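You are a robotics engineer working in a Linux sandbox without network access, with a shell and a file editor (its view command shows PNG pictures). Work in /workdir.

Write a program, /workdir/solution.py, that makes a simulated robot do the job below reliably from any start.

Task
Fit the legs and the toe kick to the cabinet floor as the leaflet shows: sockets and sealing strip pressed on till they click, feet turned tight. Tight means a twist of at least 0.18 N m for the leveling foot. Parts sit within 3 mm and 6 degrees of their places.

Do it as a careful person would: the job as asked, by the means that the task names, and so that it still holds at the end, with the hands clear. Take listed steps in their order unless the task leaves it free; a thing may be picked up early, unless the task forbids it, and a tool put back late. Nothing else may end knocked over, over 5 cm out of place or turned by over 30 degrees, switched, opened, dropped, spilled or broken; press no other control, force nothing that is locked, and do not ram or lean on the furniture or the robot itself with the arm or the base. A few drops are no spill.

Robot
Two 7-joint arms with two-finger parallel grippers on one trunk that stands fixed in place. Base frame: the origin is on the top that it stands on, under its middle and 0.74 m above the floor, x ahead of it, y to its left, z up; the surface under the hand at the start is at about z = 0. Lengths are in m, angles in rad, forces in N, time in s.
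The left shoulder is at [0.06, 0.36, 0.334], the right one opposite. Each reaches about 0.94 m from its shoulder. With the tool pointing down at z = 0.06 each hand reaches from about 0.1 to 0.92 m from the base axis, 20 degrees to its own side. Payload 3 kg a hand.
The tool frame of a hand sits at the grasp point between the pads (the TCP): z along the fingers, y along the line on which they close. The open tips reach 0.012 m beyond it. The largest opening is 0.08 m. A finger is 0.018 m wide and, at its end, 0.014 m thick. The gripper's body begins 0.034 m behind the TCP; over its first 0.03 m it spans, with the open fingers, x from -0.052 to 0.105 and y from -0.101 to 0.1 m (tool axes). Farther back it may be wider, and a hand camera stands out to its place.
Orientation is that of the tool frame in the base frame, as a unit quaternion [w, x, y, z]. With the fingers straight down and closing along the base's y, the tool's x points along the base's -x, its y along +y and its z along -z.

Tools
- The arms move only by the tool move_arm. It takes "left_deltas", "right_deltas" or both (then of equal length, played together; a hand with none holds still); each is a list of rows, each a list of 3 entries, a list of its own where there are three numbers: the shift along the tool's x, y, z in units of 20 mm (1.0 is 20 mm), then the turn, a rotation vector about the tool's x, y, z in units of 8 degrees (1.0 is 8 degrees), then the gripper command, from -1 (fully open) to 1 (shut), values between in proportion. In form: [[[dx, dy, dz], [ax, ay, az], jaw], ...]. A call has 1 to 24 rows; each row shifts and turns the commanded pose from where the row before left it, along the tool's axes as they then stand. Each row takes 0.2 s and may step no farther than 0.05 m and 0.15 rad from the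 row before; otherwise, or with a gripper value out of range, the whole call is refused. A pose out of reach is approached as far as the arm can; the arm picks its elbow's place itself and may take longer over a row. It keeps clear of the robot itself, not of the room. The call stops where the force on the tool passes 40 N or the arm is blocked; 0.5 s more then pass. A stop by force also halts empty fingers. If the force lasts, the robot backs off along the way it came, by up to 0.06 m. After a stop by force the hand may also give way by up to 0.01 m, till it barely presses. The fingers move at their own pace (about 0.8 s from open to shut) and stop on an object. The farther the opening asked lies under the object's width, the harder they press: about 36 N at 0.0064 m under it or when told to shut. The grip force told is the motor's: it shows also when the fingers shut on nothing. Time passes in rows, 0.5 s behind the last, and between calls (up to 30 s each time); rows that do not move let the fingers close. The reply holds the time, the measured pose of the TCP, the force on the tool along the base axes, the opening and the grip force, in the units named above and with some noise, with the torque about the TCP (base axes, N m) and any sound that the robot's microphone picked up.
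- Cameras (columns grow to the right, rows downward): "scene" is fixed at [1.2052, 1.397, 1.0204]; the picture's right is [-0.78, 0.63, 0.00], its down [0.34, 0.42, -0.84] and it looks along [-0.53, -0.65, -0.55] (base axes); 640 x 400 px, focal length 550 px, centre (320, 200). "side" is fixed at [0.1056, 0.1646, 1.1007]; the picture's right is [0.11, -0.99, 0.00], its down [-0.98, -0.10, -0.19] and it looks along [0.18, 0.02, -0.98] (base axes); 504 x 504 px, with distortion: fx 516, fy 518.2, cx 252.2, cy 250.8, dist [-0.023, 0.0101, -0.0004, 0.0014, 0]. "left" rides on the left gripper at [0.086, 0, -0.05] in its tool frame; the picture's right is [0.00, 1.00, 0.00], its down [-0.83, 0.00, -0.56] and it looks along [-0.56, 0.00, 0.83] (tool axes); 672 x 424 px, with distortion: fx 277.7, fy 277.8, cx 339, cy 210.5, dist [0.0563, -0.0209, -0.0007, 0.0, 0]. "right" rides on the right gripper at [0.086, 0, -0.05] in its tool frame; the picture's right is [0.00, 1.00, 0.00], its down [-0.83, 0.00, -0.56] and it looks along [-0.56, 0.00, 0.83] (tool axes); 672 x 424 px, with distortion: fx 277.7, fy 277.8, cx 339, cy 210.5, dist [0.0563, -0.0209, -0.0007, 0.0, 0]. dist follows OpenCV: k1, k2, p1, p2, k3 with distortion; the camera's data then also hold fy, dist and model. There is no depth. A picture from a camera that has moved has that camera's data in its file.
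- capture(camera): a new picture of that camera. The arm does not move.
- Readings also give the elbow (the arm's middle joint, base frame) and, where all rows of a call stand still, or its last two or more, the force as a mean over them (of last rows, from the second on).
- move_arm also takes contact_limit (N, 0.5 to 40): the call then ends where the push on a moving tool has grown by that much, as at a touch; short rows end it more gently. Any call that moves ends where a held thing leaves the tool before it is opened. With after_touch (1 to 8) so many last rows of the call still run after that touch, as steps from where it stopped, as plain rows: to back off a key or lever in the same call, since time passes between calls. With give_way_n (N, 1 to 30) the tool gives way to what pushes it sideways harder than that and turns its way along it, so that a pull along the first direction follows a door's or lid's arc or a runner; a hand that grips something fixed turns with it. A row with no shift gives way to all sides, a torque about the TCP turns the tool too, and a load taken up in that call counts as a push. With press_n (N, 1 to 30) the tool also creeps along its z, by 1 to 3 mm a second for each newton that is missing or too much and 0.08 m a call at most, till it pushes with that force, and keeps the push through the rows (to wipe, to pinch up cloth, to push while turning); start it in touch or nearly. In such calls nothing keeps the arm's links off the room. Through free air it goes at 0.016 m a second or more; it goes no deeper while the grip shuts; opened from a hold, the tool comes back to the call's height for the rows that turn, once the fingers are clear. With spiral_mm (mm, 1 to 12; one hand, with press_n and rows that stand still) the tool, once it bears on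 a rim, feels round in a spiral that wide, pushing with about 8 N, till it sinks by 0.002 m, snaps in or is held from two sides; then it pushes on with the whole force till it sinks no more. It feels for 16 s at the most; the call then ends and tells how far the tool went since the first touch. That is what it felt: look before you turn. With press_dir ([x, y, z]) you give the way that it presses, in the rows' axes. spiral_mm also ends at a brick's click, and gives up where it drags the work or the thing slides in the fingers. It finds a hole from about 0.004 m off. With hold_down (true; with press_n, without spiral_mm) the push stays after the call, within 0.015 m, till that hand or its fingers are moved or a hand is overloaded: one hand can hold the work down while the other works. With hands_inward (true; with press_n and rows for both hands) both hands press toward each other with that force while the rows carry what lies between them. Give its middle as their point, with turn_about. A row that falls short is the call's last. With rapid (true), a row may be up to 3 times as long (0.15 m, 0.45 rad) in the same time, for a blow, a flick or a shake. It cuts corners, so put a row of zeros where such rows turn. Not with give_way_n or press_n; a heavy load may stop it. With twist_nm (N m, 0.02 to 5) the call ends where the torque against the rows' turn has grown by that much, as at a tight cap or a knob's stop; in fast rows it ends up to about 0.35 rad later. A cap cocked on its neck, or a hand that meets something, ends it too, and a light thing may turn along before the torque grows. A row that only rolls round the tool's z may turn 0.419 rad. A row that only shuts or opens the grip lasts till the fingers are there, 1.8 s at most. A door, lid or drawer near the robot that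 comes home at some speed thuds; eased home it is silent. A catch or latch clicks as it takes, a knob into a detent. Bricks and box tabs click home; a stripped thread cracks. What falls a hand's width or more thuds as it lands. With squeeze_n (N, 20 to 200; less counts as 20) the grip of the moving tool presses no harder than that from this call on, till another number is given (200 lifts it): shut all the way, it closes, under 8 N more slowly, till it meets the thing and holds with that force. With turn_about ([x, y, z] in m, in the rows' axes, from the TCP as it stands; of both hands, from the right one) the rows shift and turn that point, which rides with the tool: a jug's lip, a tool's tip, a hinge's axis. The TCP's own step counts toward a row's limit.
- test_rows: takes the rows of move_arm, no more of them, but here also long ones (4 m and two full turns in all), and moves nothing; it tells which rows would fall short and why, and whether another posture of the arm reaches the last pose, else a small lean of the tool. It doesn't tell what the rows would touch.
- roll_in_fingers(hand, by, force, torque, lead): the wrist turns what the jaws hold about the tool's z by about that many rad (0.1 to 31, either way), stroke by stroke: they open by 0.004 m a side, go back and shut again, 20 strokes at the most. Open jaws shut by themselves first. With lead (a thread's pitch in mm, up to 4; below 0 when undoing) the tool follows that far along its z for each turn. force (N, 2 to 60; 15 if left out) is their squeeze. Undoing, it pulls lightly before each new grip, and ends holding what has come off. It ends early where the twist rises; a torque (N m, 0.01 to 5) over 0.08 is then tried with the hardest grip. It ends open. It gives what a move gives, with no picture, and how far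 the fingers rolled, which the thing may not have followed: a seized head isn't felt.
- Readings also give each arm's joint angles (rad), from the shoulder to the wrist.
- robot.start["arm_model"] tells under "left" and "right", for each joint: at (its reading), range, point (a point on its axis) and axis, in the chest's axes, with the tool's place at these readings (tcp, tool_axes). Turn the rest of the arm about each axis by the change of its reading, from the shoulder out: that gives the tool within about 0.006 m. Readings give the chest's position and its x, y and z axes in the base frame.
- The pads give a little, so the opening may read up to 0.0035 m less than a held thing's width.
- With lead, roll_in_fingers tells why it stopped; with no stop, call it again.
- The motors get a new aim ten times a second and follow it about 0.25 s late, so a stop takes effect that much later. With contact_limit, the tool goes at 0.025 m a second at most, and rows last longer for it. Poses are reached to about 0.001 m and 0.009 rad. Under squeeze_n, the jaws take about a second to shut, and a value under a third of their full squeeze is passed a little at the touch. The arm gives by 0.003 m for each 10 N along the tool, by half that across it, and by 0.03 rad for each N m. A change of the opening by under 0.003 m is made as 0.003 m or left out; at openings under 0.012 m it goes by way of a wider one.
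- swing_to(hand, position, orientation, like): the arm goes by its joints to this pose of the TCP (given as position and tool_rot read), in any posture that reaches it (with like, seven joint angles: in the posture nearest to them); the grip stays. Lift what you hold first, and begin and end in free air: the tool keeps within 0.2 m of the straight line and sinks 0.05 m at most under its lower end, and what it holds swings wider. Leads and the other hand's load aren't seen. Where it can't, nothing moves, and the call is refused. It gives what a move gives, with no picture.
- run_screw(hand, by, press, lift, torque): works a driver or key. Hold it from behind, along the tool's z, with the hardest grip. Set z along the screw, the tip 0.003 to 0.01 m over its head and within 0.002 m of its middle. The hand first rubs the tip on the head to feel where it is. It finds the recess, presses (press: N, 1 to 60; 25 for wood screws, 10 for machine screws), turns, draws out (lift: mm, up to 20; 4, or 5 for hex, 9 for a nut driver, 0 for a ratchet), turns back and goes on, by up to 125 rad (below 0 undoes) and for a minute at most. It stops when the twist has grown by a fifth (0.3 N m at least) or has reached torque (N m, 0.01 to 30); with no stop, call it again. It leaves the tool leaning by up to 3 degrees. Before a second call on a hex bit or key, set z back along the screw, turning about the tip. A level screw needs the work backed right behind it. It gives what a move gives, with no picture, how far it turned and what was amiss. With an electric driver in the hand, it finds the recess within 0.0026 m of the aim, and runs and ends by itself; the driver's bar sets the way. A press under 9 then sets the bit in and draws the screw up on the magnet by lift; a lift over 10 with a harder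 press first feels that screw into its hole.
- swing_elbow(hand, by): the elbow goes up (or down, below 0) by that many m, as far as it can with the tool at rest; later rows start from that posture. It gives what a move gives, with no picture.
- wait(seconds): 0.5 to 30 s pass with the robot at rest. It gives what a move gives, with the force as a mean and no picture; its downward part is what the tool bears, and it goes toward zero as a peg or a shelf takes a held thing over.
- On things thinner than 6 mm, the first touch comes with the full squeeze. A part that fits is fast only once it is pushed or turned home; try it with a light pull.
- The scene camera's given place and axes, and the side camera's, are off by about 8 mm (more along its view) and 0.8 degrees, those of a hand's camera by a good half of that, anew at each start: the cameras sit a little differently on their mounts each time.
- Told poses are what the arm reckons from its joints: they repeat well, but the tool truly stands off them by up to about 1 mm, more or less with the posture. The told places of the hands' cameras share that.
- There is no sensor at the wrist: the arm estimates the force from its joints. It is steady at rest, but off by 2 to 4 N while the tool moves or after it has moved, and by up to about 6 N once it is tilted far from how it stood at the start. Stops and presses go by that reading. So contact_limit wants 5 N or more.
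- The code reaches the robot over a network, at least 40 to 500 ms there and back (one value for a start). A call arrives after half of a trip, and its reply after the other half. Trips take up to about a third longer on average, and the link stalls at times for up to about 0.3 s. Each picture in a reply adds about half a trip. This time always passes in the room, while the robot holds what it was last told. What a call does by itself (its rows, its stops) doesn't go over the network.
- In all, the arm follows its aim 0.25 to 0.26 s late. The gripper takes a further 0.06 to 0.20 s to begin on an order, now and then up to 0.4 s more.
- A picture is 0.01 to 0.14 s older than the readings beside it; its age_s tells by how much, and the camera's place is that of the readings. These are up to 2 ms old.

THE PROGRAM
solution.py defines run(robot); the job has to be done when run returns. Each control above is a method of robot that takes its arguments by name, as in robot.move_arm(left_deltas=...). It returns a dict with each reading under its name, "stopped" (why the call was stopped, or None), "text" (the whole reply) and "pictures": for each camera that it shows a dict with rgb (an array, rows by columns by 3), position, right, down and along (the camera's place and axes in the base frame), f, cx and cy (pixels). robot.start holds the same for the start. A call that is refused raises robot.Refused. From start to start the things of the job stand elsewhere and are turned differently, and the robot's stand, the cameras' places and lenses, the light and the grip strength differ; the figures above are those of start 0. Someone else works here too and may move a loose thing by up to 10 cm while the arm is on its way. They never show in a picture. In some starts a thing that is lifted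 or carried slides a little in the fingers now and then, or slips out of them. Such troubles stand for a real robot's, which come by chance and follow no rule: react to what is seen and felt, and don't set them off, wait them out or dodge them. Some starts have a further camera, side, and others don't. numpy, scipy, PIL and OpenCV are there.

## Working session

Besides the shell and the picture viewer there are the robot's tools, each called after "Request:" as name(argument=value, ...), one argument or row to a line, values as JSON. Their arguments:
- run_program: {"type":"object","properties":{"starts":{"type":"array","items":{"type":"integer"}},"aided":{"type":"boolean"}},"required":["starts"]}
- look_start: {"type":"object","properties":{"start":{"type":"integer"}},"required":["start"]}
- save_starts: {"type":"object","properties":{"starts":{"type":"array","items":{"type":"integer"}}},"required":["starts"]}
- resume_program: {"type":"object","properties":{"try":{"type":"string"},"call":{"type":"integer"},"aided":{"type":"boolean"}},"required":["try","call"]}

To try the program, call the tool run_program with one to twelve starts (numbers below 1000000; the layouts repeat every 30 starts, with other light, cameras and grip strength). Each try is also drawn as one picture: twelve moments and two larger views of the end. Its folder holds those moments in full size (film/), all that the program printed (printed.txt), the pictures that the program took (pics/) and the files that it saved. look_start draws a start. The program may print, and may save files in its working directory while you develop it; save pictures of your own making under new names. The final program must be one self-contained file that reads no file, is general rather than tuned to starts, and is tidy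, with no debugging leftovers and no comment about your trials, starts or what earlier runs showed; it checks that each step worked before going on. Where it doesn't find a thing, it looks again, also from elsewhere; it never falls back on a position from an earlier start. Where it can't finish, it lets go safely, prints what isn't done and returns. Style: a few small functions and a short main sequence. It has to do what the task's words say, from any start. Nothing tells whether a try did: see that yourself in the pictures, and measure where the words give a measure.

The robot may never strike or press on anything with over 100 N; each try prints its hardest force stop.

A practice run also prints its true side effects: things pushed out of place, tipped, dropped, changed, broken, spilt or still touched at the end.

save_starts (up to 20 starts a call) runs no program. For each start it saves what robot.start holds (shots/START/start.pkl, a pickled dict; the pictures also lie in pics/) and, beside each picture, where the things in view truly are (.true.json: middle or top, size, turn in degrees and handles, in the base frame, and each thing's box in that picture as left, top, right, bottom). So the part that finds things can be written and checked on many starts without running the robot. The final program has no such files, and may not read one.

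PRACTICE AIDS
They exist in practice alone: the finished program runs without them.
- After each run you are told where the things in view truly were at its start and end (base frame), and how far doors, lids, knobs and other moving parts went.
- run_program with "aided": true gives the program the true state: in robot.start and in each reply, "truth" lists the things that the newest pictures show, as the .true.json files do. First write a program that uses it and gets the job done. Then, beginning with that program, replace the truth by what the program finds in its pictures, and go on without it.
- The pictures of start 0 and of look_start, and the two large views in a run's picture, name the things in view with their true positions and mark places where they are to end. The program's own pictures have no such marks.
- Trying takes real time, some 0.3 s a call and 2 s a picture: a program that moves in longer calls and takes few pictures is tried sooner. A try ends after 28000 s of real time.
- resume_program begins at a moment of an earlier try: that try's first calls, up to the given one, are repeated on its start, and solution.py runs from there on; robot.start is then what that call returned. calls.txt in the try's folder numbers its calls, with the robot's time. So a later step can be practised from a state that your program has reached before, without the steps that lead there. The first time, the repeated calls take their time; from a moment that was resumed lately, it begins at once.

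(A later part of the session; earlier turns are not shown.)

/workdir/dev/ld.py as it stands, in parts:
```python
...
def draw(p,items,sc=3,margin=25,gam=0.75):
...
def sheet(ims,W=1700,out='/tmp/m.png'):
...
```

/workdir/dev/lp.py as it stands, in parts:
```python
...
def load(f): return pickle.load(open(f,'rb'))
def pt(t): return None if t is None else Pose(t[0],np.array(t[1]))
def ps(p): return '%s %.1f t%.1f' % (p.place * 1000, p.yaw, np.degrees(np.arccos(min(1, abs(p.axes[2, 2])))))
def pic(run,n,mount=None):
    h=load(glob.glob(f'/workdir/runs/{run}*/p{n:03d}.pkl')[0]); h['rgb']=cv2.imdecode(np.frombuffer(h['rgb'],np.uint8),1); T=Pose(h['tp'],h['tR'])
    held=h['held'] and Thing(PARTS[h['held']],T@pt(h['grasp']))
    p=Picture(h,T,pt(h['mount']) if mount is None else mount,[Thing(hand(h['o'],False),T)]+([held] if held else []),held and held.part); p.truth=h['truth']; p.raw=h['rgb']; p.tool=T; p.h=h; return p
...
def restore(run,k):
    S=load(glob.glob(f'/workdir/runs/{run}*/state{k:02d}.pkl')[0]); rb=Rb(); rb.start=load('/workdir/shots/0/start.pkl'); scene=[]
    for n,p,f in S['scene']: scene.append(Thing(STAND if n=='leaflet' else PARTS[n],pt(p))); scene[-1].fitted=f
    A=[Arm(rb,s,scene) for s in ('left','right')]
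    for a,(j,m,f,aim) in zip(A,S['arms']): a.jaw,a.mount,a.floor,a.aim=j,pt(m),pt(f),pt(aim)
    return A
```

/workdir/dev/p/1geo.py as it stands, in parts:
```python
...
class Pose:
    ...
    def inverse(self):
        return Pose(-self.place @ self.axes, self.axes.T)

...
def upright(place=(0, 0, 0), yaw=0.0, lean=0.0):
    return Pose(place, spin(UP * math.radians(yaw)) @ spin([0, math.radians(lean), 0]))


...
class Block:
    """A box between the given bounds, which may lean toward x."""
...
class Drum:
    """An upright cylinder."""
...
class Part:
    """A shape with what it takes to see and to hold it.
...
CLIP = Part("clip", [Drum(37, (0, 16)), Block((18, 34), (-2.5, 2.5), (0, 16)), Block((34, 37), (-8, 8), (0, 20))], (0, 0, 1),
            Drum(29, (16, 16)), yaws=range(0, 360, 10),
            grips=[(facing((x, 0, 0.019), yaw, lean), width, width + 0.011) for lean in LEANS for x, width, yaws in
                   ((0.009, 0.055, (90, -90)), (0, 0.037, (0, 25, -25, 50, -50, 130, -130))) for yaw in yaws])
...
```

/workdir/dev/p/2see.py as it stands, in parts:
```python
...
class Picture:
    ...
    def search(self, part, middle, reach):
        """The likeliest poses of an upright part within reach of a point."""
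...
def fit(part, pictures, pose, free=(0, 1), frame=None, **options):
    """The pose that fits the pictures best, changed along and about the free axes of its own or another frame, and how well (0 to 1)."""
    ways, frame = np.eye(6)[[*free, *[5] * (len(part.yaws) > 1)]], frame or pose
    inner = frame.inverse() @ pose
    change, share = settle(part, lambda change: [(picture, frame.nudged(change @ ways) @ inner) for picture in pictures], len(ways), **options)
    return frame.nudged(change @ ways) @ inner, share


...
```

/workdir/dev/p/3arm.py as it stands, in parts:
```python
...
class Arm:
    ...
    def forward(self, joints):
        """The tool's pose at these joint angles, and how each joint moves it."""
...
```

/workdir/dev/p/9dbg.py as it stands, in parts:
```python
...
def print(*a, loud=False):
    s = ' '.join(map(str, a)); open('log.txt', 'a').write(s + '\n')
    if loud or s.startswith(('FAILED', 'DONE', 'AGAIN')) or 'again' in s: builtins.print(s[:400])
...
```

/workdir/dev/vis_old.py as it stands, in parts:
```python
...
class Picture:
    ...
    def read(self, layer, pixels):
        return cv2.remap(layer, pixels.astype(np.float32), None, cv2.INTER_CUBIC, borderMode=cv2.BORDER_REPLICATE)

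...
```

```bash
cd /workdir/dev; cat > /tmp/a.py <<'E'
exec(open('lp.py').read())
ims=[]
for run,n in (('057_start2',44),('057_start1',40),('057_start0',40),('057_start4',40)):
    p=pic(run,n); print(run,n,p.h['step'],p.h['held'])
    pose=p.tool@pt(p.h['grasp'])
    pads=upright(p.tool.place,p.tool.yaw)
    if p.h['held']=='clip':
        q,s=fit(CLIP,[p],pose,(0,1,2),pads,reaches=(12,8,5,3,2,2)); print(ps(q),s)
        ims.append(draw(p,[(CLIP,q)],sc=3,margin=30))
sheet(ims)
E
python3 /tmp/a.py; grep -n "held thing left" -B8 -A12 ../runs/057_start2/log.txt | cut -c1-220
```

```text
057_start2 44 fit_clip clip
[459.63  95.29 133.25] 0.9 t0.2 0.3522204852648066
057_start1 40 fit_clip clip
[422.15 131.01 133.33] 0.2 t0.3 0.6828965837140821
057_start0 40 fit_clip None
057_start4 40 fit_clip None
19-   p23 <genexpr> socket 0.79 d [-0.5 -0.3  1.5] [0.  1.5 0. ] -> [453.4 112.4  66.7] 30.3 t1.4 TRUE [0.453, 0.113, 0.073] y-105.0 t0 z[0.054, 0.093]
20-   p23 offer hole 1.00 d [0.2 0.1 0. ] [ 0.  0. -0.] -> [423.6  94.9  18. ] 0.0 t0.0 
21-    #69 move_arm ['heard: snap']
22-    press True off [-0.2  0.1  0.8] f [-1.4 -0.9  2. ]
23-STEP 3 fit_socket call 72 real 208 cpu 53
24-   pick [390.  459.7  37. ] 112.5 t0.0 w 0.038 ease 1.01 to 83 ease 1.01
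25-   p24 pick_up socket 0.95 d [-0.1  1.3  0. ] [0. 0. 0.] -> [389.9 460.9  15. ] -0.0 t0.0 TRUE [0.39, 0.46, 0.023] y0.0 t0 z[0.003, 0.042]
26-    grip 37.8 42.5
27:    #82 move_arm ['stopped in row 4 (left hand): the held thing left the tool; the commanded pose is now the measured one']
28:the left arm stopped: stopped in row 4 (left hand): the held thing left the tool; the commanded pose is now the measured one; trying again
29-    clip [271.2 620.9   0. ] -1.5 t0.0 TRUE [0.281, 0.62, 0.012] y-92.0 t0 z[0.0, 0.023]
30-    clip [433.5 626.    0. ] 3.8 t0.0 TRUE [0.442, 0.626, 0.012] y-86.0 t0 z[0.0, 0.023]
31-    grille [550.4 583.2   0. ] -36.1 t0.0 TRUE [0.55, 0.583, 0.025] y-36.0 t0 z[0.0, 0.051]
32-    {'socket': 3, 'tube': 4, 'clip': 2, 'grille': 1}
33-   pick [388.4 460.1  37. ] 112.5 t0.0 w 0.038 ease 1.01 to 83 ease 1.01
34-   p29 pick_up socket 0.95 d [-0.1  0.6  0. ] [0. 0. 0.] -> [388.2 460.7  15. ] -0.0 t0.0 TRUE [0.388, 0.46, 0.023] y12.0 t0 z[0.003, 0.042]
35-    grip 37.4 42.4
36-   p30 <genexpr> socket 0.75 d [-0.1 -0.1  0.8] [-0.  0.  0.] -> [268.1 129.5  66. ] 82.7 t0.2 TRUE [0.268, 0.129, 0.073] y-18.0 t0 z[0.053, 0.092]
37-   p30 <genexpr> socket 0.79 d [-0.1 -0.5  1.1] [-0.   1.5 -0. ] -> [268.1 129.1  66.3] 82.7 t1.3 TRUE [0.268, 0.129, 0.073] y-18.0 t0 z[0.053, 0.092]
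38-   p30 offer hole 1.00 d [0.1 0.5 0. ] [ 0.  0. -0.] -> [263.5  95.3  18. ] 0.0 t0.0 
39-    #113 move_arm ['heard: snap']
40-    press True off [-0.1 -0.1  1.1] f [-0.7 -1.5  2.7]
```

View /tmp/m.png

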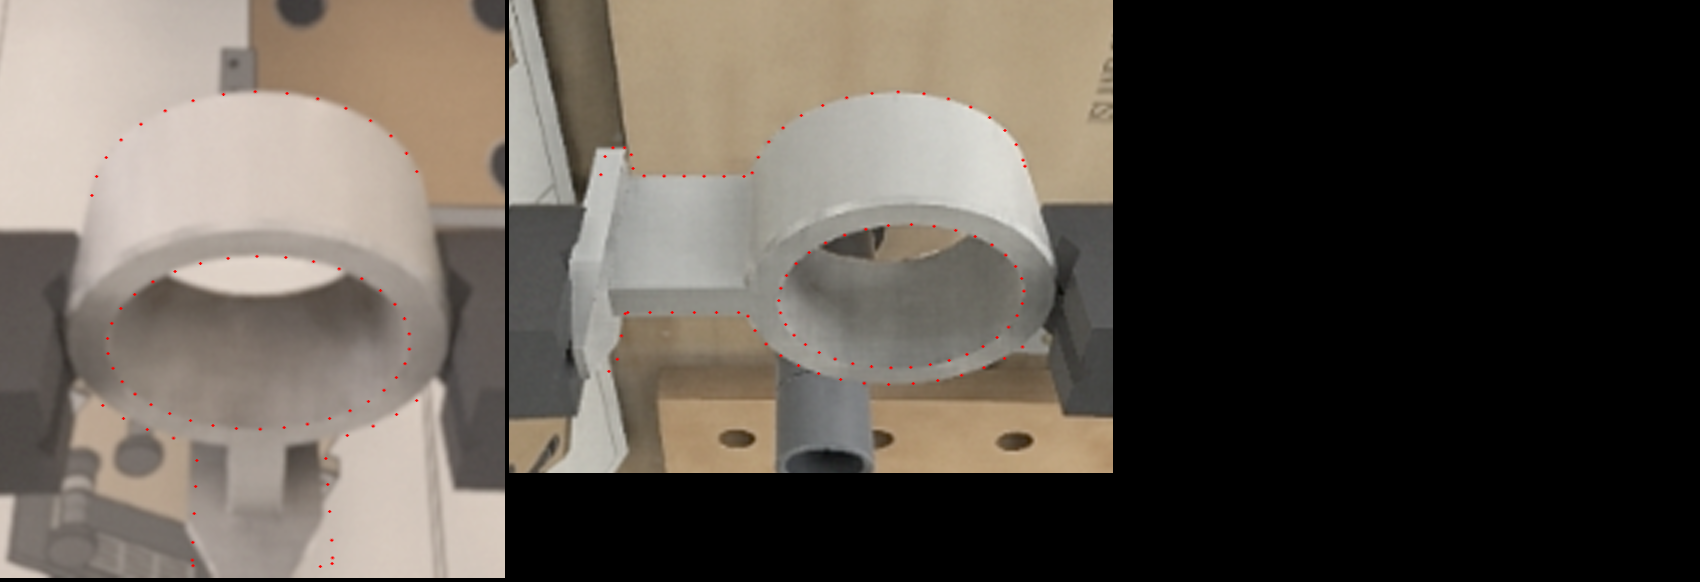

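```bash
cd /workdir/runs; grep -h -A4 "pick_up clip" 05[3-7]*/log.txt | grep -v "^--" | cut -c1-200 | grep -v "offer tube" | head -90
```

```text
   p38 pick_up clip 0.93 d [ 0.7 -0.4  0. ] [0.  0.  0.4] -> [351.6 600.5   0. ] -0.1 t0.0 TRUE [0.361, 0.602, 0.012] y-90.0 t0 z[0.0, 0.023]
    grip 0.0 25.7
the fingers did not close on the clip; trying again
    clip [442.5 615.8   0. ] 1.7 t0.0 TRUE [0.453, 0.617, 0.012] y-88.0 t0 z[0.0, 0.023]
    clip [159.2 540.1   0. ] 13.8 t0.0 TRUE [0.169, 0.543, 0.012] y-76.0 t0 z[0.0, 0.023]
   p43 pick_up clip 0.88 d [ 0.6 -0.7  0. ] [0.  0.  0.2] -> [443.2 615.1   0. ] 1.9 t0.0 TRUE [0.453, 0.617, 0.012] y-88.0 t0 z[0.0, 0.023]
    grip 55.1 33.2
   p44 <genexpr> clip 0.67 d [-1.3  1.  -1.2] [ 0.   0.  -1.1] -> [420.3 130.1 132.3] -1.4 t0.4 TRUE [0.432, 0.13, 0.145] y-90.0 t1 z[0.133, 0.156]
   p44 <genexpr> clip 0.69 d [-1.2  0.4 -0.9] [-0.7 -0.1 -0.8] -> [420.4 129.4 132.7] -1.1 t1.0 TRUE [0.432, 0.13, 0.145] y-90.0 t1 z[0.133, 0.156]
   p46 pick_up clip 0.89 d [ 0.5 -0.2  0. ] [ 0.   0.  -0.3] -> [159.6 539.9   0. ] 13.5 t0.0 TRUE [0.169, 0.543, 0.012] y-76.0 t0 z[0.0, 0.023]
    grip 35.5 32.4
   p47 <genexpr> clip 0.54 d [ 0.   0.9 -0.5] [-0.  -0.  -0.2] -> [445.  322.3 132.5] -0.3 t0.0 TRUE [0.456, 0.323, 0.145] y-89.0 t0 z[0.133, 0.156]
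   p47 <genexpr> clip 0.54 d [-0.   0.8 -0.6] [-0.9  0.2 -0.4] -> [445.  322.2 132.4] -0.5 t0.9 TRUE [0.456, 0.323, 0.145] y-89.0 t0 z[0.133, 0.156]
   p38 pick_up clip 0.86 d [0.  0.9 0. ] [ 0.   0.  -0.9] -> [428.  609.9   0. ] 11.6 t0.0 TRUE [0.437, 0.611, 0.012] y-78.0 t0 z[0.0, 0.023]
    grip 55.1 36.3
    REFUSED swing_to it found no way there; nothing moved
   p39 <genexpr> clip 0.67 d [-1.   0.8 -0.6] [-0.   0.  -0.3] -> [421.9 129.8 132.9] -0.5 t0.2 TRUE [0.432, 0.129, 0.145] y-90.0 t0 z[0.133, 0.157]
   p39 <genexpr> clip 0.67 d [-1.   0.7 -0.6] [-0.   0.  -0.3] -> [421.9 129.8 132.9] -0.5 t0.2 TRUE [0.432, 0.129, 0.145] y-90.0 t0 z[0.133, 0.157]
   p40 pick_up clip 0.93 d [-0.4  0.1  0. ] [ 0.   0.  -0.6] -> [303.3 615.7   0. ] -0.8 t0.0 TRUE [0.313, 0.615, 0.012] y-90.0 t0 z[0.0, 0.023]
    grip 55.1 35.8
   p41 <genexpr> clip 0.64 d [-1.   0.9 -0.5] [-0.  -0.  -0.4] -> [423.3 330.5 132.5] -0.7 t0.1 TRUE [0.433, 0.33, 0.144] y-90.0 t0 z[0.133, 0.156]
   p41 <genexpr> clip 0.64 d [-1.   0.8 -0.5] [-0.1 -0.  -0.3] -> [423.3 330.4 132.5] -0.7 t0.1 TRUE [0.433, 0.33, 0.144] y-90.0 t0 z[0.133, 0.156]
   p38 pick_up clip 0.90 d [0.1 0.1 0. ] [ 0.   0.  -0.6] -> [410.2 610.2   0. ] -22.1 t0.0 TRUE [0.42, 0.607, 0.012] y-112.0 t0 z[0.0, 0.023]
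    grip 55.1 30.9
   p39 <genexpr> clip 0.72 d [-1.1  1.4 -1.1] [-0.   0.  -0.9] -> [421.8 132.9 131.5] -1.1 t0.2 TRUE [0.432, 0.131, 0.144] y-90.0 t0 z[0.133, 0.156]
   p39 <genexpr> clip 0.78 d [-1.   0.9 -0.8] [-0.5  0.  -0.6] -> [421.9 132.3 131.8] -0.7 t0.6 TRUE [0.432, 0.131, 0.144] y-90.0 t0 z[0.133, 0.156]
   p38 pick_up clip 0.10 d [-1.6  0.1  0. ] [0.  0.  0.7] -> [329.1 622.9   0. ] 12.0 t0.0 TRUE [0.377, 0.609, 0.012] y-83.0 t0 z[0.0, 0.023]
the clip is no longer where it was; trying again
    clip [255.5 613.1   0. ] 6.4 t0.0 TRUE [0.265, 0.615, 0.012] y-84.0 t0 z[0.0, 0.023]
    clip [367.8 606.8   0. ] 7.4 t0.0 TRUE [0.377, 0.609, 0.012] y-83.0 t0 z[0.0, 0.023]
    grille [590.5 565.    0. ] 22.6 t0.0 TRUE [0.591, 0.566, 0.025] y22.0 t0 z[0.0, 0.051]
   p43 pick_up clip 0.82 d [0.3 0.  0. ] [0.  0.  0.5] -> [368.1 606.8   0. ] 7.8 t0.0 TRUE [0.377, 0.609, 0.012] y-83.0 t0 z[0.0, 0.023]
    grip 55.0 43.7
    REFUSED swing_to it found no way there; nothing moved
   p44 <genexpr> clip 0.69 d [-0.9  1.6 -1.3] [-0.   0.  -1.7] -> [422.3 131.3 131.9] -2.1 t0.2 TRUE [0.433, 0.131, 0.144] y-91.0 t0 z[0.133, 0.156]
   p44 <genexpr> clip 0.70 d [-0.8  1.1 -1.1] [-0.5  0.  -1.5] -> [422.4 130.8 132.1] -1.8 t0.6 TRUE [0.433, 0.131, 0.144] y-91.0 t0 z[0.133, 0.156]
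   p45 pick_up clip 0.80 d [-0.1 -0.6  0. ] [ 0.   0.  -0.2] -> [255.4 612.4   0. ] 6.3 t0.0 TRUE [0.265, 0.615, 0.012] y-84.0 t0 z[0.0, 0.023]
    grip 55.0 43.7
   p46 <genexpr> clip 0.59 d [-0.8 -0.1  0.2] [-0.  -0.  -0.7] -> [421.1 330.2 133.2] -0.9 t0.2 TRUE [0.431, 0.331, 0.144] y-90.0 t0 z[0.133, 0.156]
   p46 <genexpr> clip 0.59 d [-0.8 -0.   0.2] [ 0.1 -0.  -0.7] -> [421.1 330.2 133.2] -0.9 t0.2 TRUE [0.431, 0.331, 0.144] y-90.0 t0 z[0.133, 0.156]
   p43 pick_up clip 0.80 d [-0.   0.1  0. ] [ 0.   0.  -0.1] -> [433.5 626.1   0. ] 3.6 t0.0 TRUE [0.442, 0.626, 0.012] y-86.0 t0 z[0.0, 0.023]
    grip 36.1 43.0
   p44 <genexpr> clip 0.35 d [1.  0.1 0.3] [-0. -0.  1.] -> [459.6  95.3 133.3] 0.9 t0.2 TRUE [0.468, 0.095, 0.145] y-90.0 t0 z[0.133, 0.156]
   p44 <genexpr> clip 0.37 d [0.6 0.1 0.4] [-0.   0.5  3. ] -> [459.3  95.3 133.4] 2.9 t0.7 TRUE [0.468, 0.095, 0.145] y-90.0 t0 z[0.133, 0.156]
the clip is not in the fingers as it should be; trying again
   p38 pick_up clip 0.74 d [0.1 0.3 0. ] [ 0.   0.  -0.3] -> [368.3 612.1   0. ] 4.0 t0.0 TRUE [0.378, 0.613, 0.012] y-86.0 t0 z[0.0, 0.023]
    grip 55.1 39.0
    REFUSED swing_to it found no way there; nothing moved
   p39 <genexpr> clip 0.56 d [-1.   1.9 -1.4] [ 0.   0.  -1.4] -> [420.5 131.8 131.4] -1.8 t0.1 TRUE [0.431, 0.131, 0.143] y-90.0 t0 z[0.131, 0.155]
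   p39 <genexpr> clip 0.57 d [-0.8  0.6 -0.6] [-0.7 -0.   0.1] -> [420.8 130.6 132.2] -0.3 t0.8 TRUE [0.431, 0.131, 0.143] y-90.0 t0 z[0.131, 0.155]
   p40 pick_up clip 0.82 d [-0.4 -0.   0. ] [0.  0.  0.3] -> [285.6 625.    0. ] -15.9 t0.0 TRUE [0.295, 0.623, 0.012] y-106.0 t0 z[0.0, 0.023]
    grip 55.1 39.2
   p41 <genexpr> clip 0.58 d [-1.   1.4 -1. ] [ 0.   0.  -1.3] -> [420.7 330.7 132. ] -1.5 t0.2 TRUE [0.431, 0.33, 0.144] y-90.0 t0 z[0.132, 0.155]
   p41 <genexpr> clip 0.57 d [-1.   1.2 -0.9] [-0.4  0.  -1.1] -> [420.8 330.5 132.1] -1.2 t0.5 TRUE [0.431, 0.33, 0.144] y-90.0 t0 z[0.132, 0.155]
   p38 pick_up clip 0.85 d [-0.2  0.6  0. ] [ 0.   0.  -0.4] -> [439.  619.7   0. ] -19.0 t0.0 TRUE [0.448, 0.616, 0.012] y-109.0 t0 z[0.0, 0.023]
    grip 55.1 33.7
   p39 <genexpr> clip 0.69 d [-0.8  1.3 -0.9] [ 0.   0.  -1.2] -> [422.1 130.7 133. ] -1.3 t0.0 TRUE [0.432, 0.129, 0.145] y-90.0 t0 z[0.133, 0.156]
   p39 <genexpr> clip 0.69 d [-0.8  0.8 -0.6] [-0.5  0.  -1. ] -> [422.1 130.2 133.3] -1.0 t0.5 TRUE [0.432, 0.129, 0.145] y-90.0 t0 z[0.133, 0.156]
   p40 pick_up clip 0.82 d [-0.2  0.5  0. ] [0.  0.  0.4] -> [252.2 596.8   0. ] -4.0 t0.0 TRUE [0.261, 0.595, 0.012] y-93.0 t0 z[0.0, 0.023]
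    grip 55.1 33.8
   p41 <genexpr> clip 0.60 d [-0.7  0.3  0.4] [ 0.  -0.  -0.9] -> [423.  330.5 133.7] -1.3 t0.1 TRUE [0.433, 0.33, 0.145] y-90.0 t0 z[0.133, 0.156]
   p41 <genexpr> clip 0.58 d [-0.8  0.4 -0.1] [-1.  -0.  -0.4] -> [422.9 330.6 133.1] -0.8 t1.0 TRUE [0.433, 0.33, 0.145] y-90.0 t0 z[0.133, 0.156]
```

```bash
cd /workdir/dev; cat > /tmp/clips.py <<'E'
exec(open('/workdir/dev/lp.py').read())
import re,os
H=[]
for f in sorted(glob.glob('/workdir/runs/05[3-9]*/log.txt')):
    run=f.split('/')[-2]; L=open(f).read().split('\n')
    for i,l in enumerate(L):
        if 'pick_up clip' in l and 'grip' in L[i+1] and 'grip 0.0' not in L[i+1]:
            n=int(re.search(r'p(\d+)',l).group(1))
            if os.path.exists(f'/workdir/runs/{run}/p{n+1:03d}.pkl'):
                H.append((run,n,pic(run,n),pic(run,n+1)))
E
cat > /tmp/a.py <<'E'
exec(open('/tmp/clips.py').read())
print(len(H))
ims=[]
for run,n,a,p in H[1:12:2]:
    pose=p.tool@pt(p.h['grasp']); print(run,n)
    ims.append(draw(p,[(CLIP,pose)],sc=3,margin=22))
sheet(ims,1900)
E
python3 /tmp/a.py
```

```text
12
055_start3 46
057_start0 40
057_start14 43
057_start2 43
057_start4 40
057_start7 40
```

View /tmp/m.png

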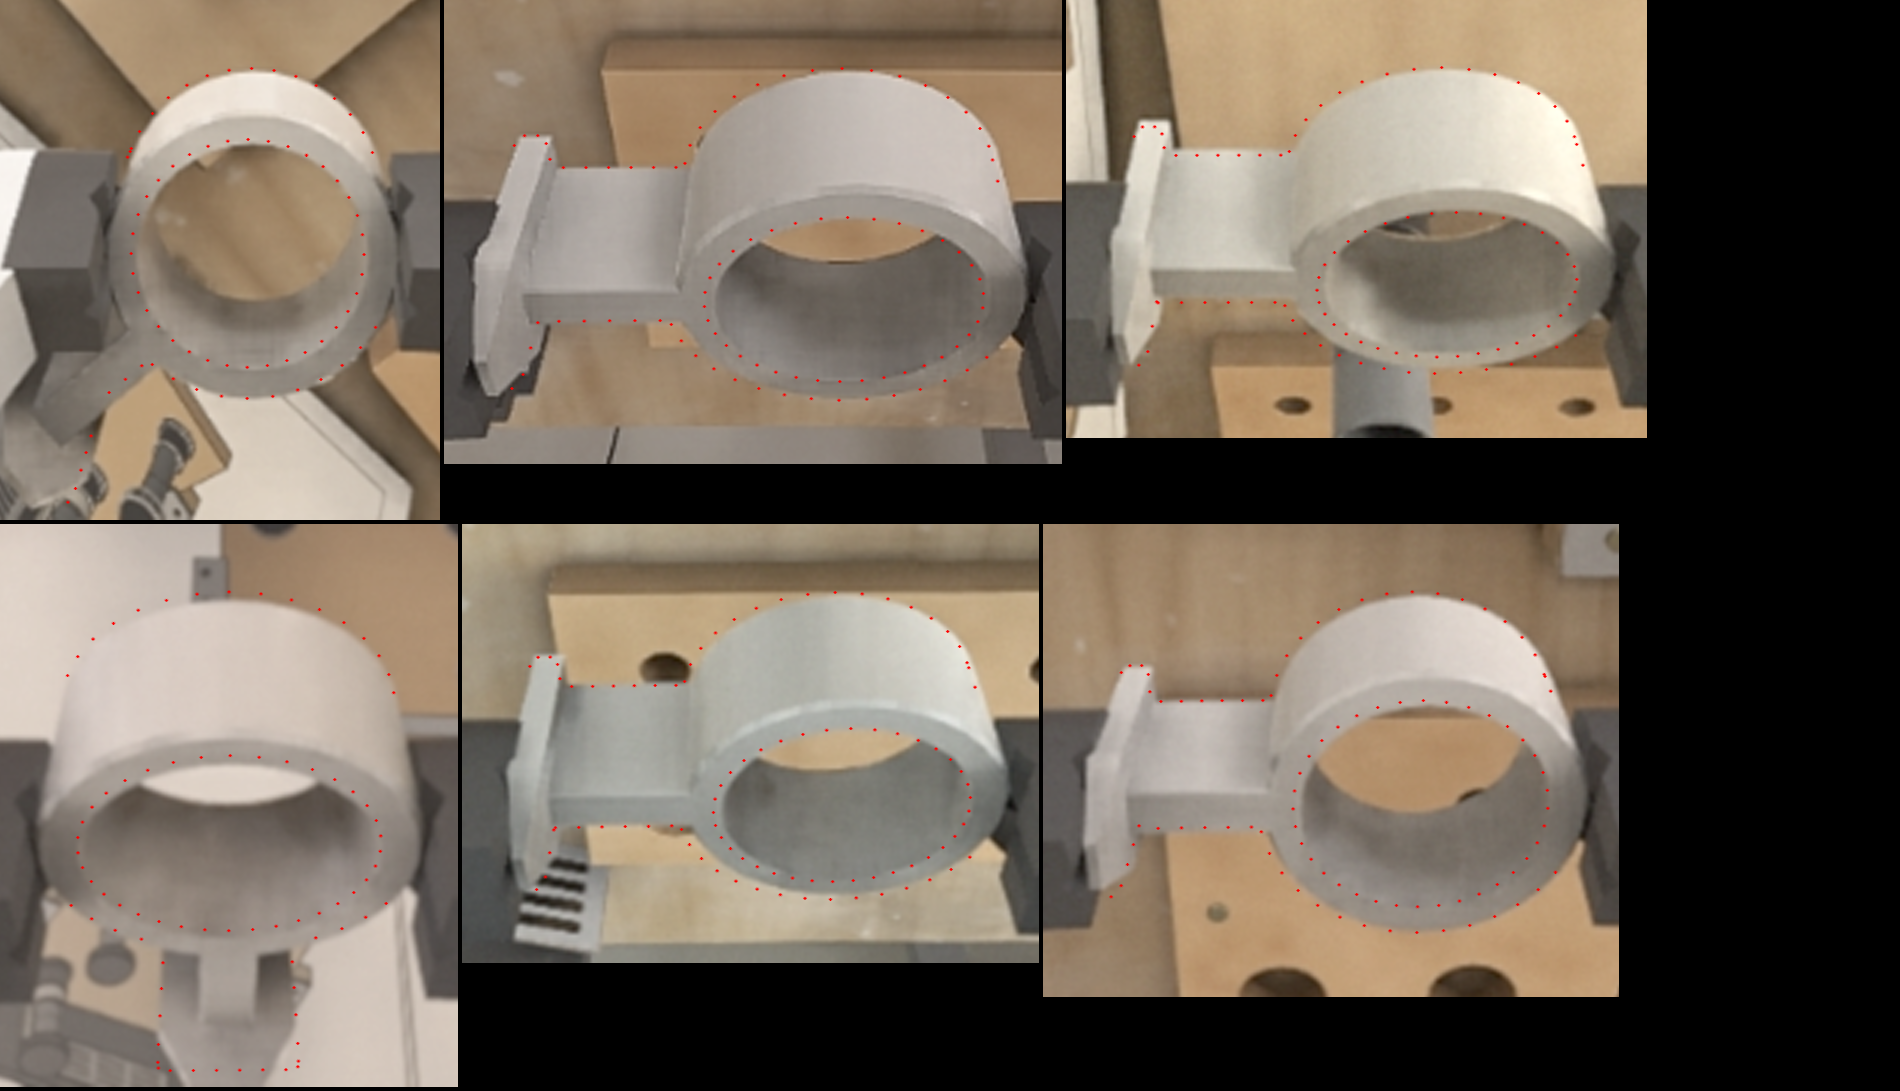

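```bash
cd /workdir/dev; cat > /tmp/a.py <<'E'
exec(open('/tmp/clips.py').read())
from scipy.optimize import minimize
def mk(v):
    od,idd,h,sw,x0,x1,hw,hh=v
    return Part("clip",[Drum(od,(0,h)),Block((od/2-0.5,x0),(-sw,sw),(0,h)),Block((x0,x1),(-hw,hw),(0,hh))],(0,0,1),Drum(idd,(h,h)),yaws=range(0,360,10))
def ev(v,show=False):
    P=mk(v); R=[]
    for run,n,a,p in H:
        pose=p.tool@pt(p.h['grasp']); pads=upright(p.tool.place,p.tool.yaw); p.held=P
        q,s=fit(P,[p],pose,(0,1,2),pads,reaches=(12,8,5,3,2,2)); d=pads.inverse()(q.place)-pads.inverse()(pose.place)
        q2,s2=fit(P,[p],pose,(0,1,2,4),pads,reaches=(12,8,5,3,2,2)); d2=pads.inverse()(q2.place)-pads.inverse()(pose.place)
        R.append([*d*1000,q.yaw-pose.yaw,s,*d2*1000,s2])
    R=np.array(R)
    if show: print(R)
    print(v,'mean',R.mean(0),'sd',R.std(0)[:4])
ev([37,29,16,2.5,34,37,8,20],1)
for v in ([36,28.4,16,2.5,34,37,8,17],[36,28,16,2.5,34.5,37.5,8,17],[36,28.4,16,2.5,34.5,37.5,8,16],[36.4,28.4,16,2.5,34.5,37.5,8,17],[36,28.4,15.5,2.5,34.5,37.5,8,17],[36,28.4,16,2.5,35,37.5,8,17],[36,28.4,16,2.5,34.5,37,8,17],[36,28.4,16,2.5,34.5,37.5,7.5,17],[36,28.4,16,3,34.5,37.5,8,17],[36,28.8,16,2.5,34.5,37.5,8,17]): ev(v)
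E
python3 /tmp/a.py
```

```text
[[ 1.01  1.36 -1.24 -1.04  0.65  0.47  1.29 -0.95  0.67]
 [ 0.67  0.55 -0.4  -0.26  0.54  0.5   0.59 -0.39  0.53]
 [ 0.76  0.99 -0.6  -0.32  0.67  0.75  0.99 -0.6   0.67]
 [ 0.88  0.98 -0.49 -0.39  0.64  0.83  0.98 -0.49  0.64]
 [ 1.42  1.15 -1.14 -0.89  0.72  0.86  1.01 -0.83  0.78]
 [ 1.6   0.86 -1.33 -1.75  0.69  1.1   0.83 -1.09  0.7 ]
 [-0.06  0.78  0.21 -0.71  0.59 -0.03  0.78  0.2   0.59]
 [ 0.96  0.13  0.25  0.97  0.35  0.62  0.13  0.43  0.37]
 [ 1.87  1.04 -1.37 -1.39  0.56  0.63  0.76 -0.63  0.57]
 [ 1.41  1.02 -0.98 -1.29  0.58  1.16  0.97 -0.89  0.57]
 [ 1.27  0.8  -0.85 -1.24  0.69  0.8   0.77 -0.62  0.69]
 [ 0.32  0.71  0.44 -0.88  0.6   0.36  0.76 -0.12  0.58]]
[37, 29, 16, 2.5, 34, 37, 8, 20] mean [ 1.01  0.86 -0.63 -0.77  0.61  0.67  0.82 -0.5   0.61] sd [0.52 0.3  0.62 0.68]
[36, 28.4, 16, 2.5, 34, 37, 8, 17] mean [-0.49  0.74  0.48 -0.03  0.64 -0.5   0.76  0.14  0.64] sd [0.32 0.23 0.71 0.43]
[36, 28, 16, 2.5, 34.5, 37.5, 8, 17] mean [-0.52  0.77  0.31  0.41  0.62 -0.38  0.78  0.04  0.62] sd [0.35 0.24 0.73 0.83]
[36, 28.4, 16, 2.5, 34.5, 37.5, 8, 16] mean [-0.3   0.77  0.24  0.13  0.62 -0.38  0.78  0.07  0.63] sd [0.38 0.24 0.83 0.88]
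[36.4, 28.4, 16, 2.5, 34.5, 37.5, 8, 17] mean [ 0.11  0.8  -0.1  -0.01  0.64  0.1   0.81 -0.33  0.63] sd [0.39 0.26 0.79 0.74]
[36, 28.4, 15.5, 2.5, 34.5, 37.5, 8, 17] mean [-0.71  0.81  0.78 -0.1   0.58 -1.19  0.7   0.85  0.62] sd [0.97 0.3  1.72 1.09]
[36, 28.4, 16, 2.5, 35, 37.5, 8, 17] mean [-0.36  0.75  0.31  0.36  0.62 -0.39  0.78  0.05  0.63] sd [0.42 0.24 0.9  1.19]
[36, 28.4, 16, 2.5, 34.5, 37, 8, 17] mean [-0.36  0.76  0.31  0.2   0.61 -0.46  0.76  0.12  0.61] sd [0.41 0.24 0.88 0.8 ]
[36, 28.4, 16, 2.5, 34.5, 37.5, 7.5, 17] mean [-0.36  0.75  0.3  -0.22  0.62 -0.47  0.76  0.13  0.63] sd [0.4  0.24 0.86 0.95]
[36, 28.4, 16, 3, 34.5, 37.5, 8, 17] mean [-0.19  0.77  0.14  0.64  0.62 -0.18  0.79 -0.07  0.64] sd [0.35 0.24 0.81 0.88]
[36, 28.8, 16, 2.5, 34.5, 37.5, 8, 17] mean [-0.25  0.82  0.37 -0.01  0.59 -0.45  0.79  0.07  0.62] sd [0.42 0.23 0.78 0.75]
```

```bash
cd /workdir/runs; ls 057_start7 057_start7/film | grep -v pkl | tr '\n' ' '; sed -n '575,600p' 057_start7/calls.txt | cut -c1-200; grep -n "STEP 22" -A6 057_start0/log.txt 057_start4/log.txt | cut -c1-200; python3 - <<'E'
import pickle,numpy as np
np.set_printoptions(precision=3,suppress=True)
for s in (0,4,7,14):
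    S=pickle.load(open(f'/workdir/runs/057_start{s}/state22.pkl','rb'))
    print(s,np.array(S['model']['left']['point'][0]),np.array(S['model']['right']['point'][0]), np.array(S['arms'][1][2][0]))
E
```

```text
057_start7: calls.txt film film.png log.txt pics printed.txt solution.py  057_start7/film: 00_0s.png 01_24s.png 02_74s.png 03_123s.png 04_161s.png 05_208s.png 06_304s.png 07_414s.png 08_512s.png 09_641s.png 10_884s.png 11_1000s.png 575 974.0 s move_arm
576 975.1 s move_arm
577 976.1 s swing_to
578 977.2 s move_arm
579 979.7 s move_arm
580 980.5 s move_arm
581 981.7 s move_arm
582 984.9 s move_arm
583 985.5 s move_arm
584 987.1 s move_arm
585 987.8 s move_arm
586 988.9 s move_arm
587 990.1 s swing_to
588 991.1 s move_arm
589 993.6 s move_arm
590 994.4 s move_arm
591 995.6 s move_arm
592 998.8 s move_arm
593 999.4 s move_arm
594 1000.1 s move_arm
595 1000.2 s capture
596 1000.3 s capture
057_start0/log.txt:146:STEP 22 run_down call 570 real 1065 cpu 187
057_start0/log.txt-147-STEP 23 tighten call 604 real 1110 cpu 187
057_start0/log.txt-148-    grip 26.8 35.8
057_start0/log.txt-149-    grip 52.4 36.1
057_start0/log.txt-150-    twist 39 [-0.11, 0.24, -0.58]
057_start0/log.txt-151-STEP 24 square_clip call 631 real 1143 cpu 187
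057_start0/log.txt-152-    grip 15.0 35.5
--
057_start4/log.txt:146:STEP 22 run_down call 571 real 959 cpu 182
057_start4/log.txt-147-STEP 23 tighten call 605 real 997 cpu 183
057_start4/log.txt-148-    grip 27.0 38.3
057_start4/log.txt-149-    grip 52.9 38.8
057_start4/log.txt-150-    twist 31 [0.04, 0.37, -0.02]
057_start4/log.txt-151-STEP 24 square_clip call 631 real 1024 cpu 183
057_start4/log.txt-152-    grip 15.2 39.1
0 [0.06 0.36 0.  ] [ 0.06 -0.36  0.  ] [0.343 0.195 0.018]
4 [0.06 0.36 0.  ] [ 0.06 -0.36  0.  ] [0.343 0.195 0.018]
7 [0.06 0.36 0.  ] [ 0.06 -0.36  0.  ] [0.343 0.195 0.018]
14 [0.06 0.36 0.  ] [ 0.06 -0.36  0.  ] [0.343 0.195 0.018]
```

```bash
cd /workdir/runs; python3 - <<'E'
import cv2,numpy as np
a=cv2.imread('057_start7/film/11_1000s.png'); b=cv2.imread('057_start14/film/'+sorted(__import__('os').listdir('057_start14/film'))[-1]); print(a.shape)
f=cv2.imread('057_start7/film.png'); print(f.shape)
cv2.imwrite('/tmp/m.png',f[int(f.shape[0]*0.5):])
E
python3 - <<'E'
import pickle,numpy as np
np.set_printoptions(precision=3,suppress=True)
S=pickle.load(open(f'/workdir/runs/057_start7/state22.pkl','rb'))
for k,v in S['model']['left'].items(): print(k,np.array(v))
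E
```

```text
(400, 640, 3)
(1000, 1280, 3)
at [-0.383 -0.287  0.053  2.6    0.021  0.828 -0.346]
range [[-2.862  2.862]
 [-1.728  1.728]
 [-2.862  2.862]
 [ 0.105  3.037]
 [-2.862  2.862]
 [-0.576  3.124]
 [-3.648  2.077]]
point [[ 0.06   0.36   0.   ]
 [ 0.06   0.36   0.   ]
 [-0.023  0.327  0.303]
 [ 0.052  0.352  0.326]
 [ 0.371  0.465  0.128]
 [ 0.371  0.465  0.128]
 [ 0.454  0.495  0.021]]
axis [[ 0.     0.    -1.   ]
 [-0.374  0.927  0.   ]
 [ 0.262  0.106 -0.959]
 [-0.326  0.945  0.015]
 [-0.693 -0.25   0.676]
 [-0.339  0.941 -0.   ]
 [-0.     0.     1.   ]]
slides [False False False False False False False]
tcp [ 0.454  0.495 -0.079]
tool_axes [[-1. -0. -0.]
 [-0.  1. -0.]
 [ 0. -0. -1.]]
```

View /tmp/m.png

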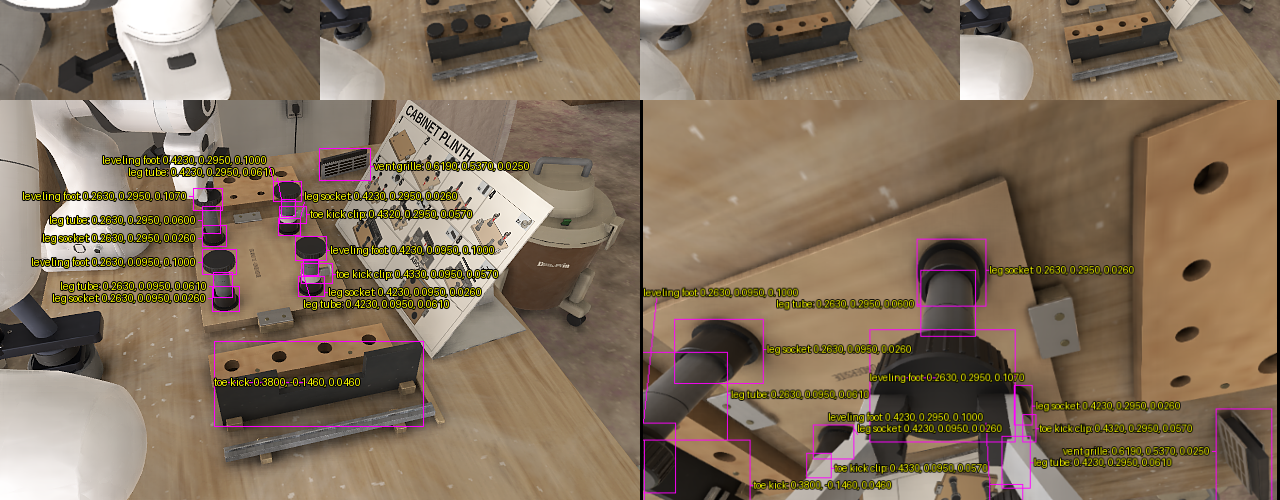

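```bash
cd /workdir/dev; cat > /tmp/a.py <<'E'
exec(open('lp.py').read())
L,R=restore('057_start7',22)
for j in ([0.3,0,2.0,2.2,0,0.94,0],[0.3,0,-2.0,2.2,0,0.94,0],[0.3,0,2.0,2.0,0,1.14,0],[0.3,0,1.9,2.1,0,1.04,0],[0.3,0,1.8,2.1,0,1.04,0]): print(ps(L.forward(np.array(j))[0]))
for j in ([-0.35,-1,0,2.83,0,1.32,-0.35],[-0.35,-0.6,0,2.6,0,1.14,-0.35]): print(ps(R.forward(np.array(j))[0]))
E
python3 /tmp/a.py; grep -c REFUSED ../runs/057*/log.txt; grep -h -B3 REFUSED ../runs/057_start0/log.txt | cut -c1-150
```

```text
[-292.98  -35.09  284.  ] -131.8 t0.1
[ -8.23 885.52 283.96] 97.4 t0.1
[-309.28  -53.34  358.51] -131.8 t0.1
[-260.06  -79.77  320.64] -126.1 t0.1
[-214.56 -109.53  320.63] -120.3 t0.1
[ 301.75 -448.2   347.84] -0.0 t0.5
[ 399.68 -483.95  349.84] -0.0 t0.1
../runs/057_start0/log.txt:1
../runs/057_start1/log.txt:0
../runs/057_start14/log.txt:1
../runs/057_start2/log.txt:0
../runs/057_start4/log.txt:1
../runs/057_start7/log.txt:0
   pick [436.8 611.   19. ] 102.6 t0.0 w 0.055 ease 1.02 to 90 ease 1.01
   p38 pick_up clip 0.86 d [0.  0.9 0. ] [ 0.   0.  -0.9] -> [428.  609.9   0. ] 11.6 t0.0 TRUE [0.437, 0.611, 0.012] y-78.0 t0 z[0.0, 0.023]
    grip 55.1 36.3
    REFUSED swing_to it found no way there; nothing moved
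```

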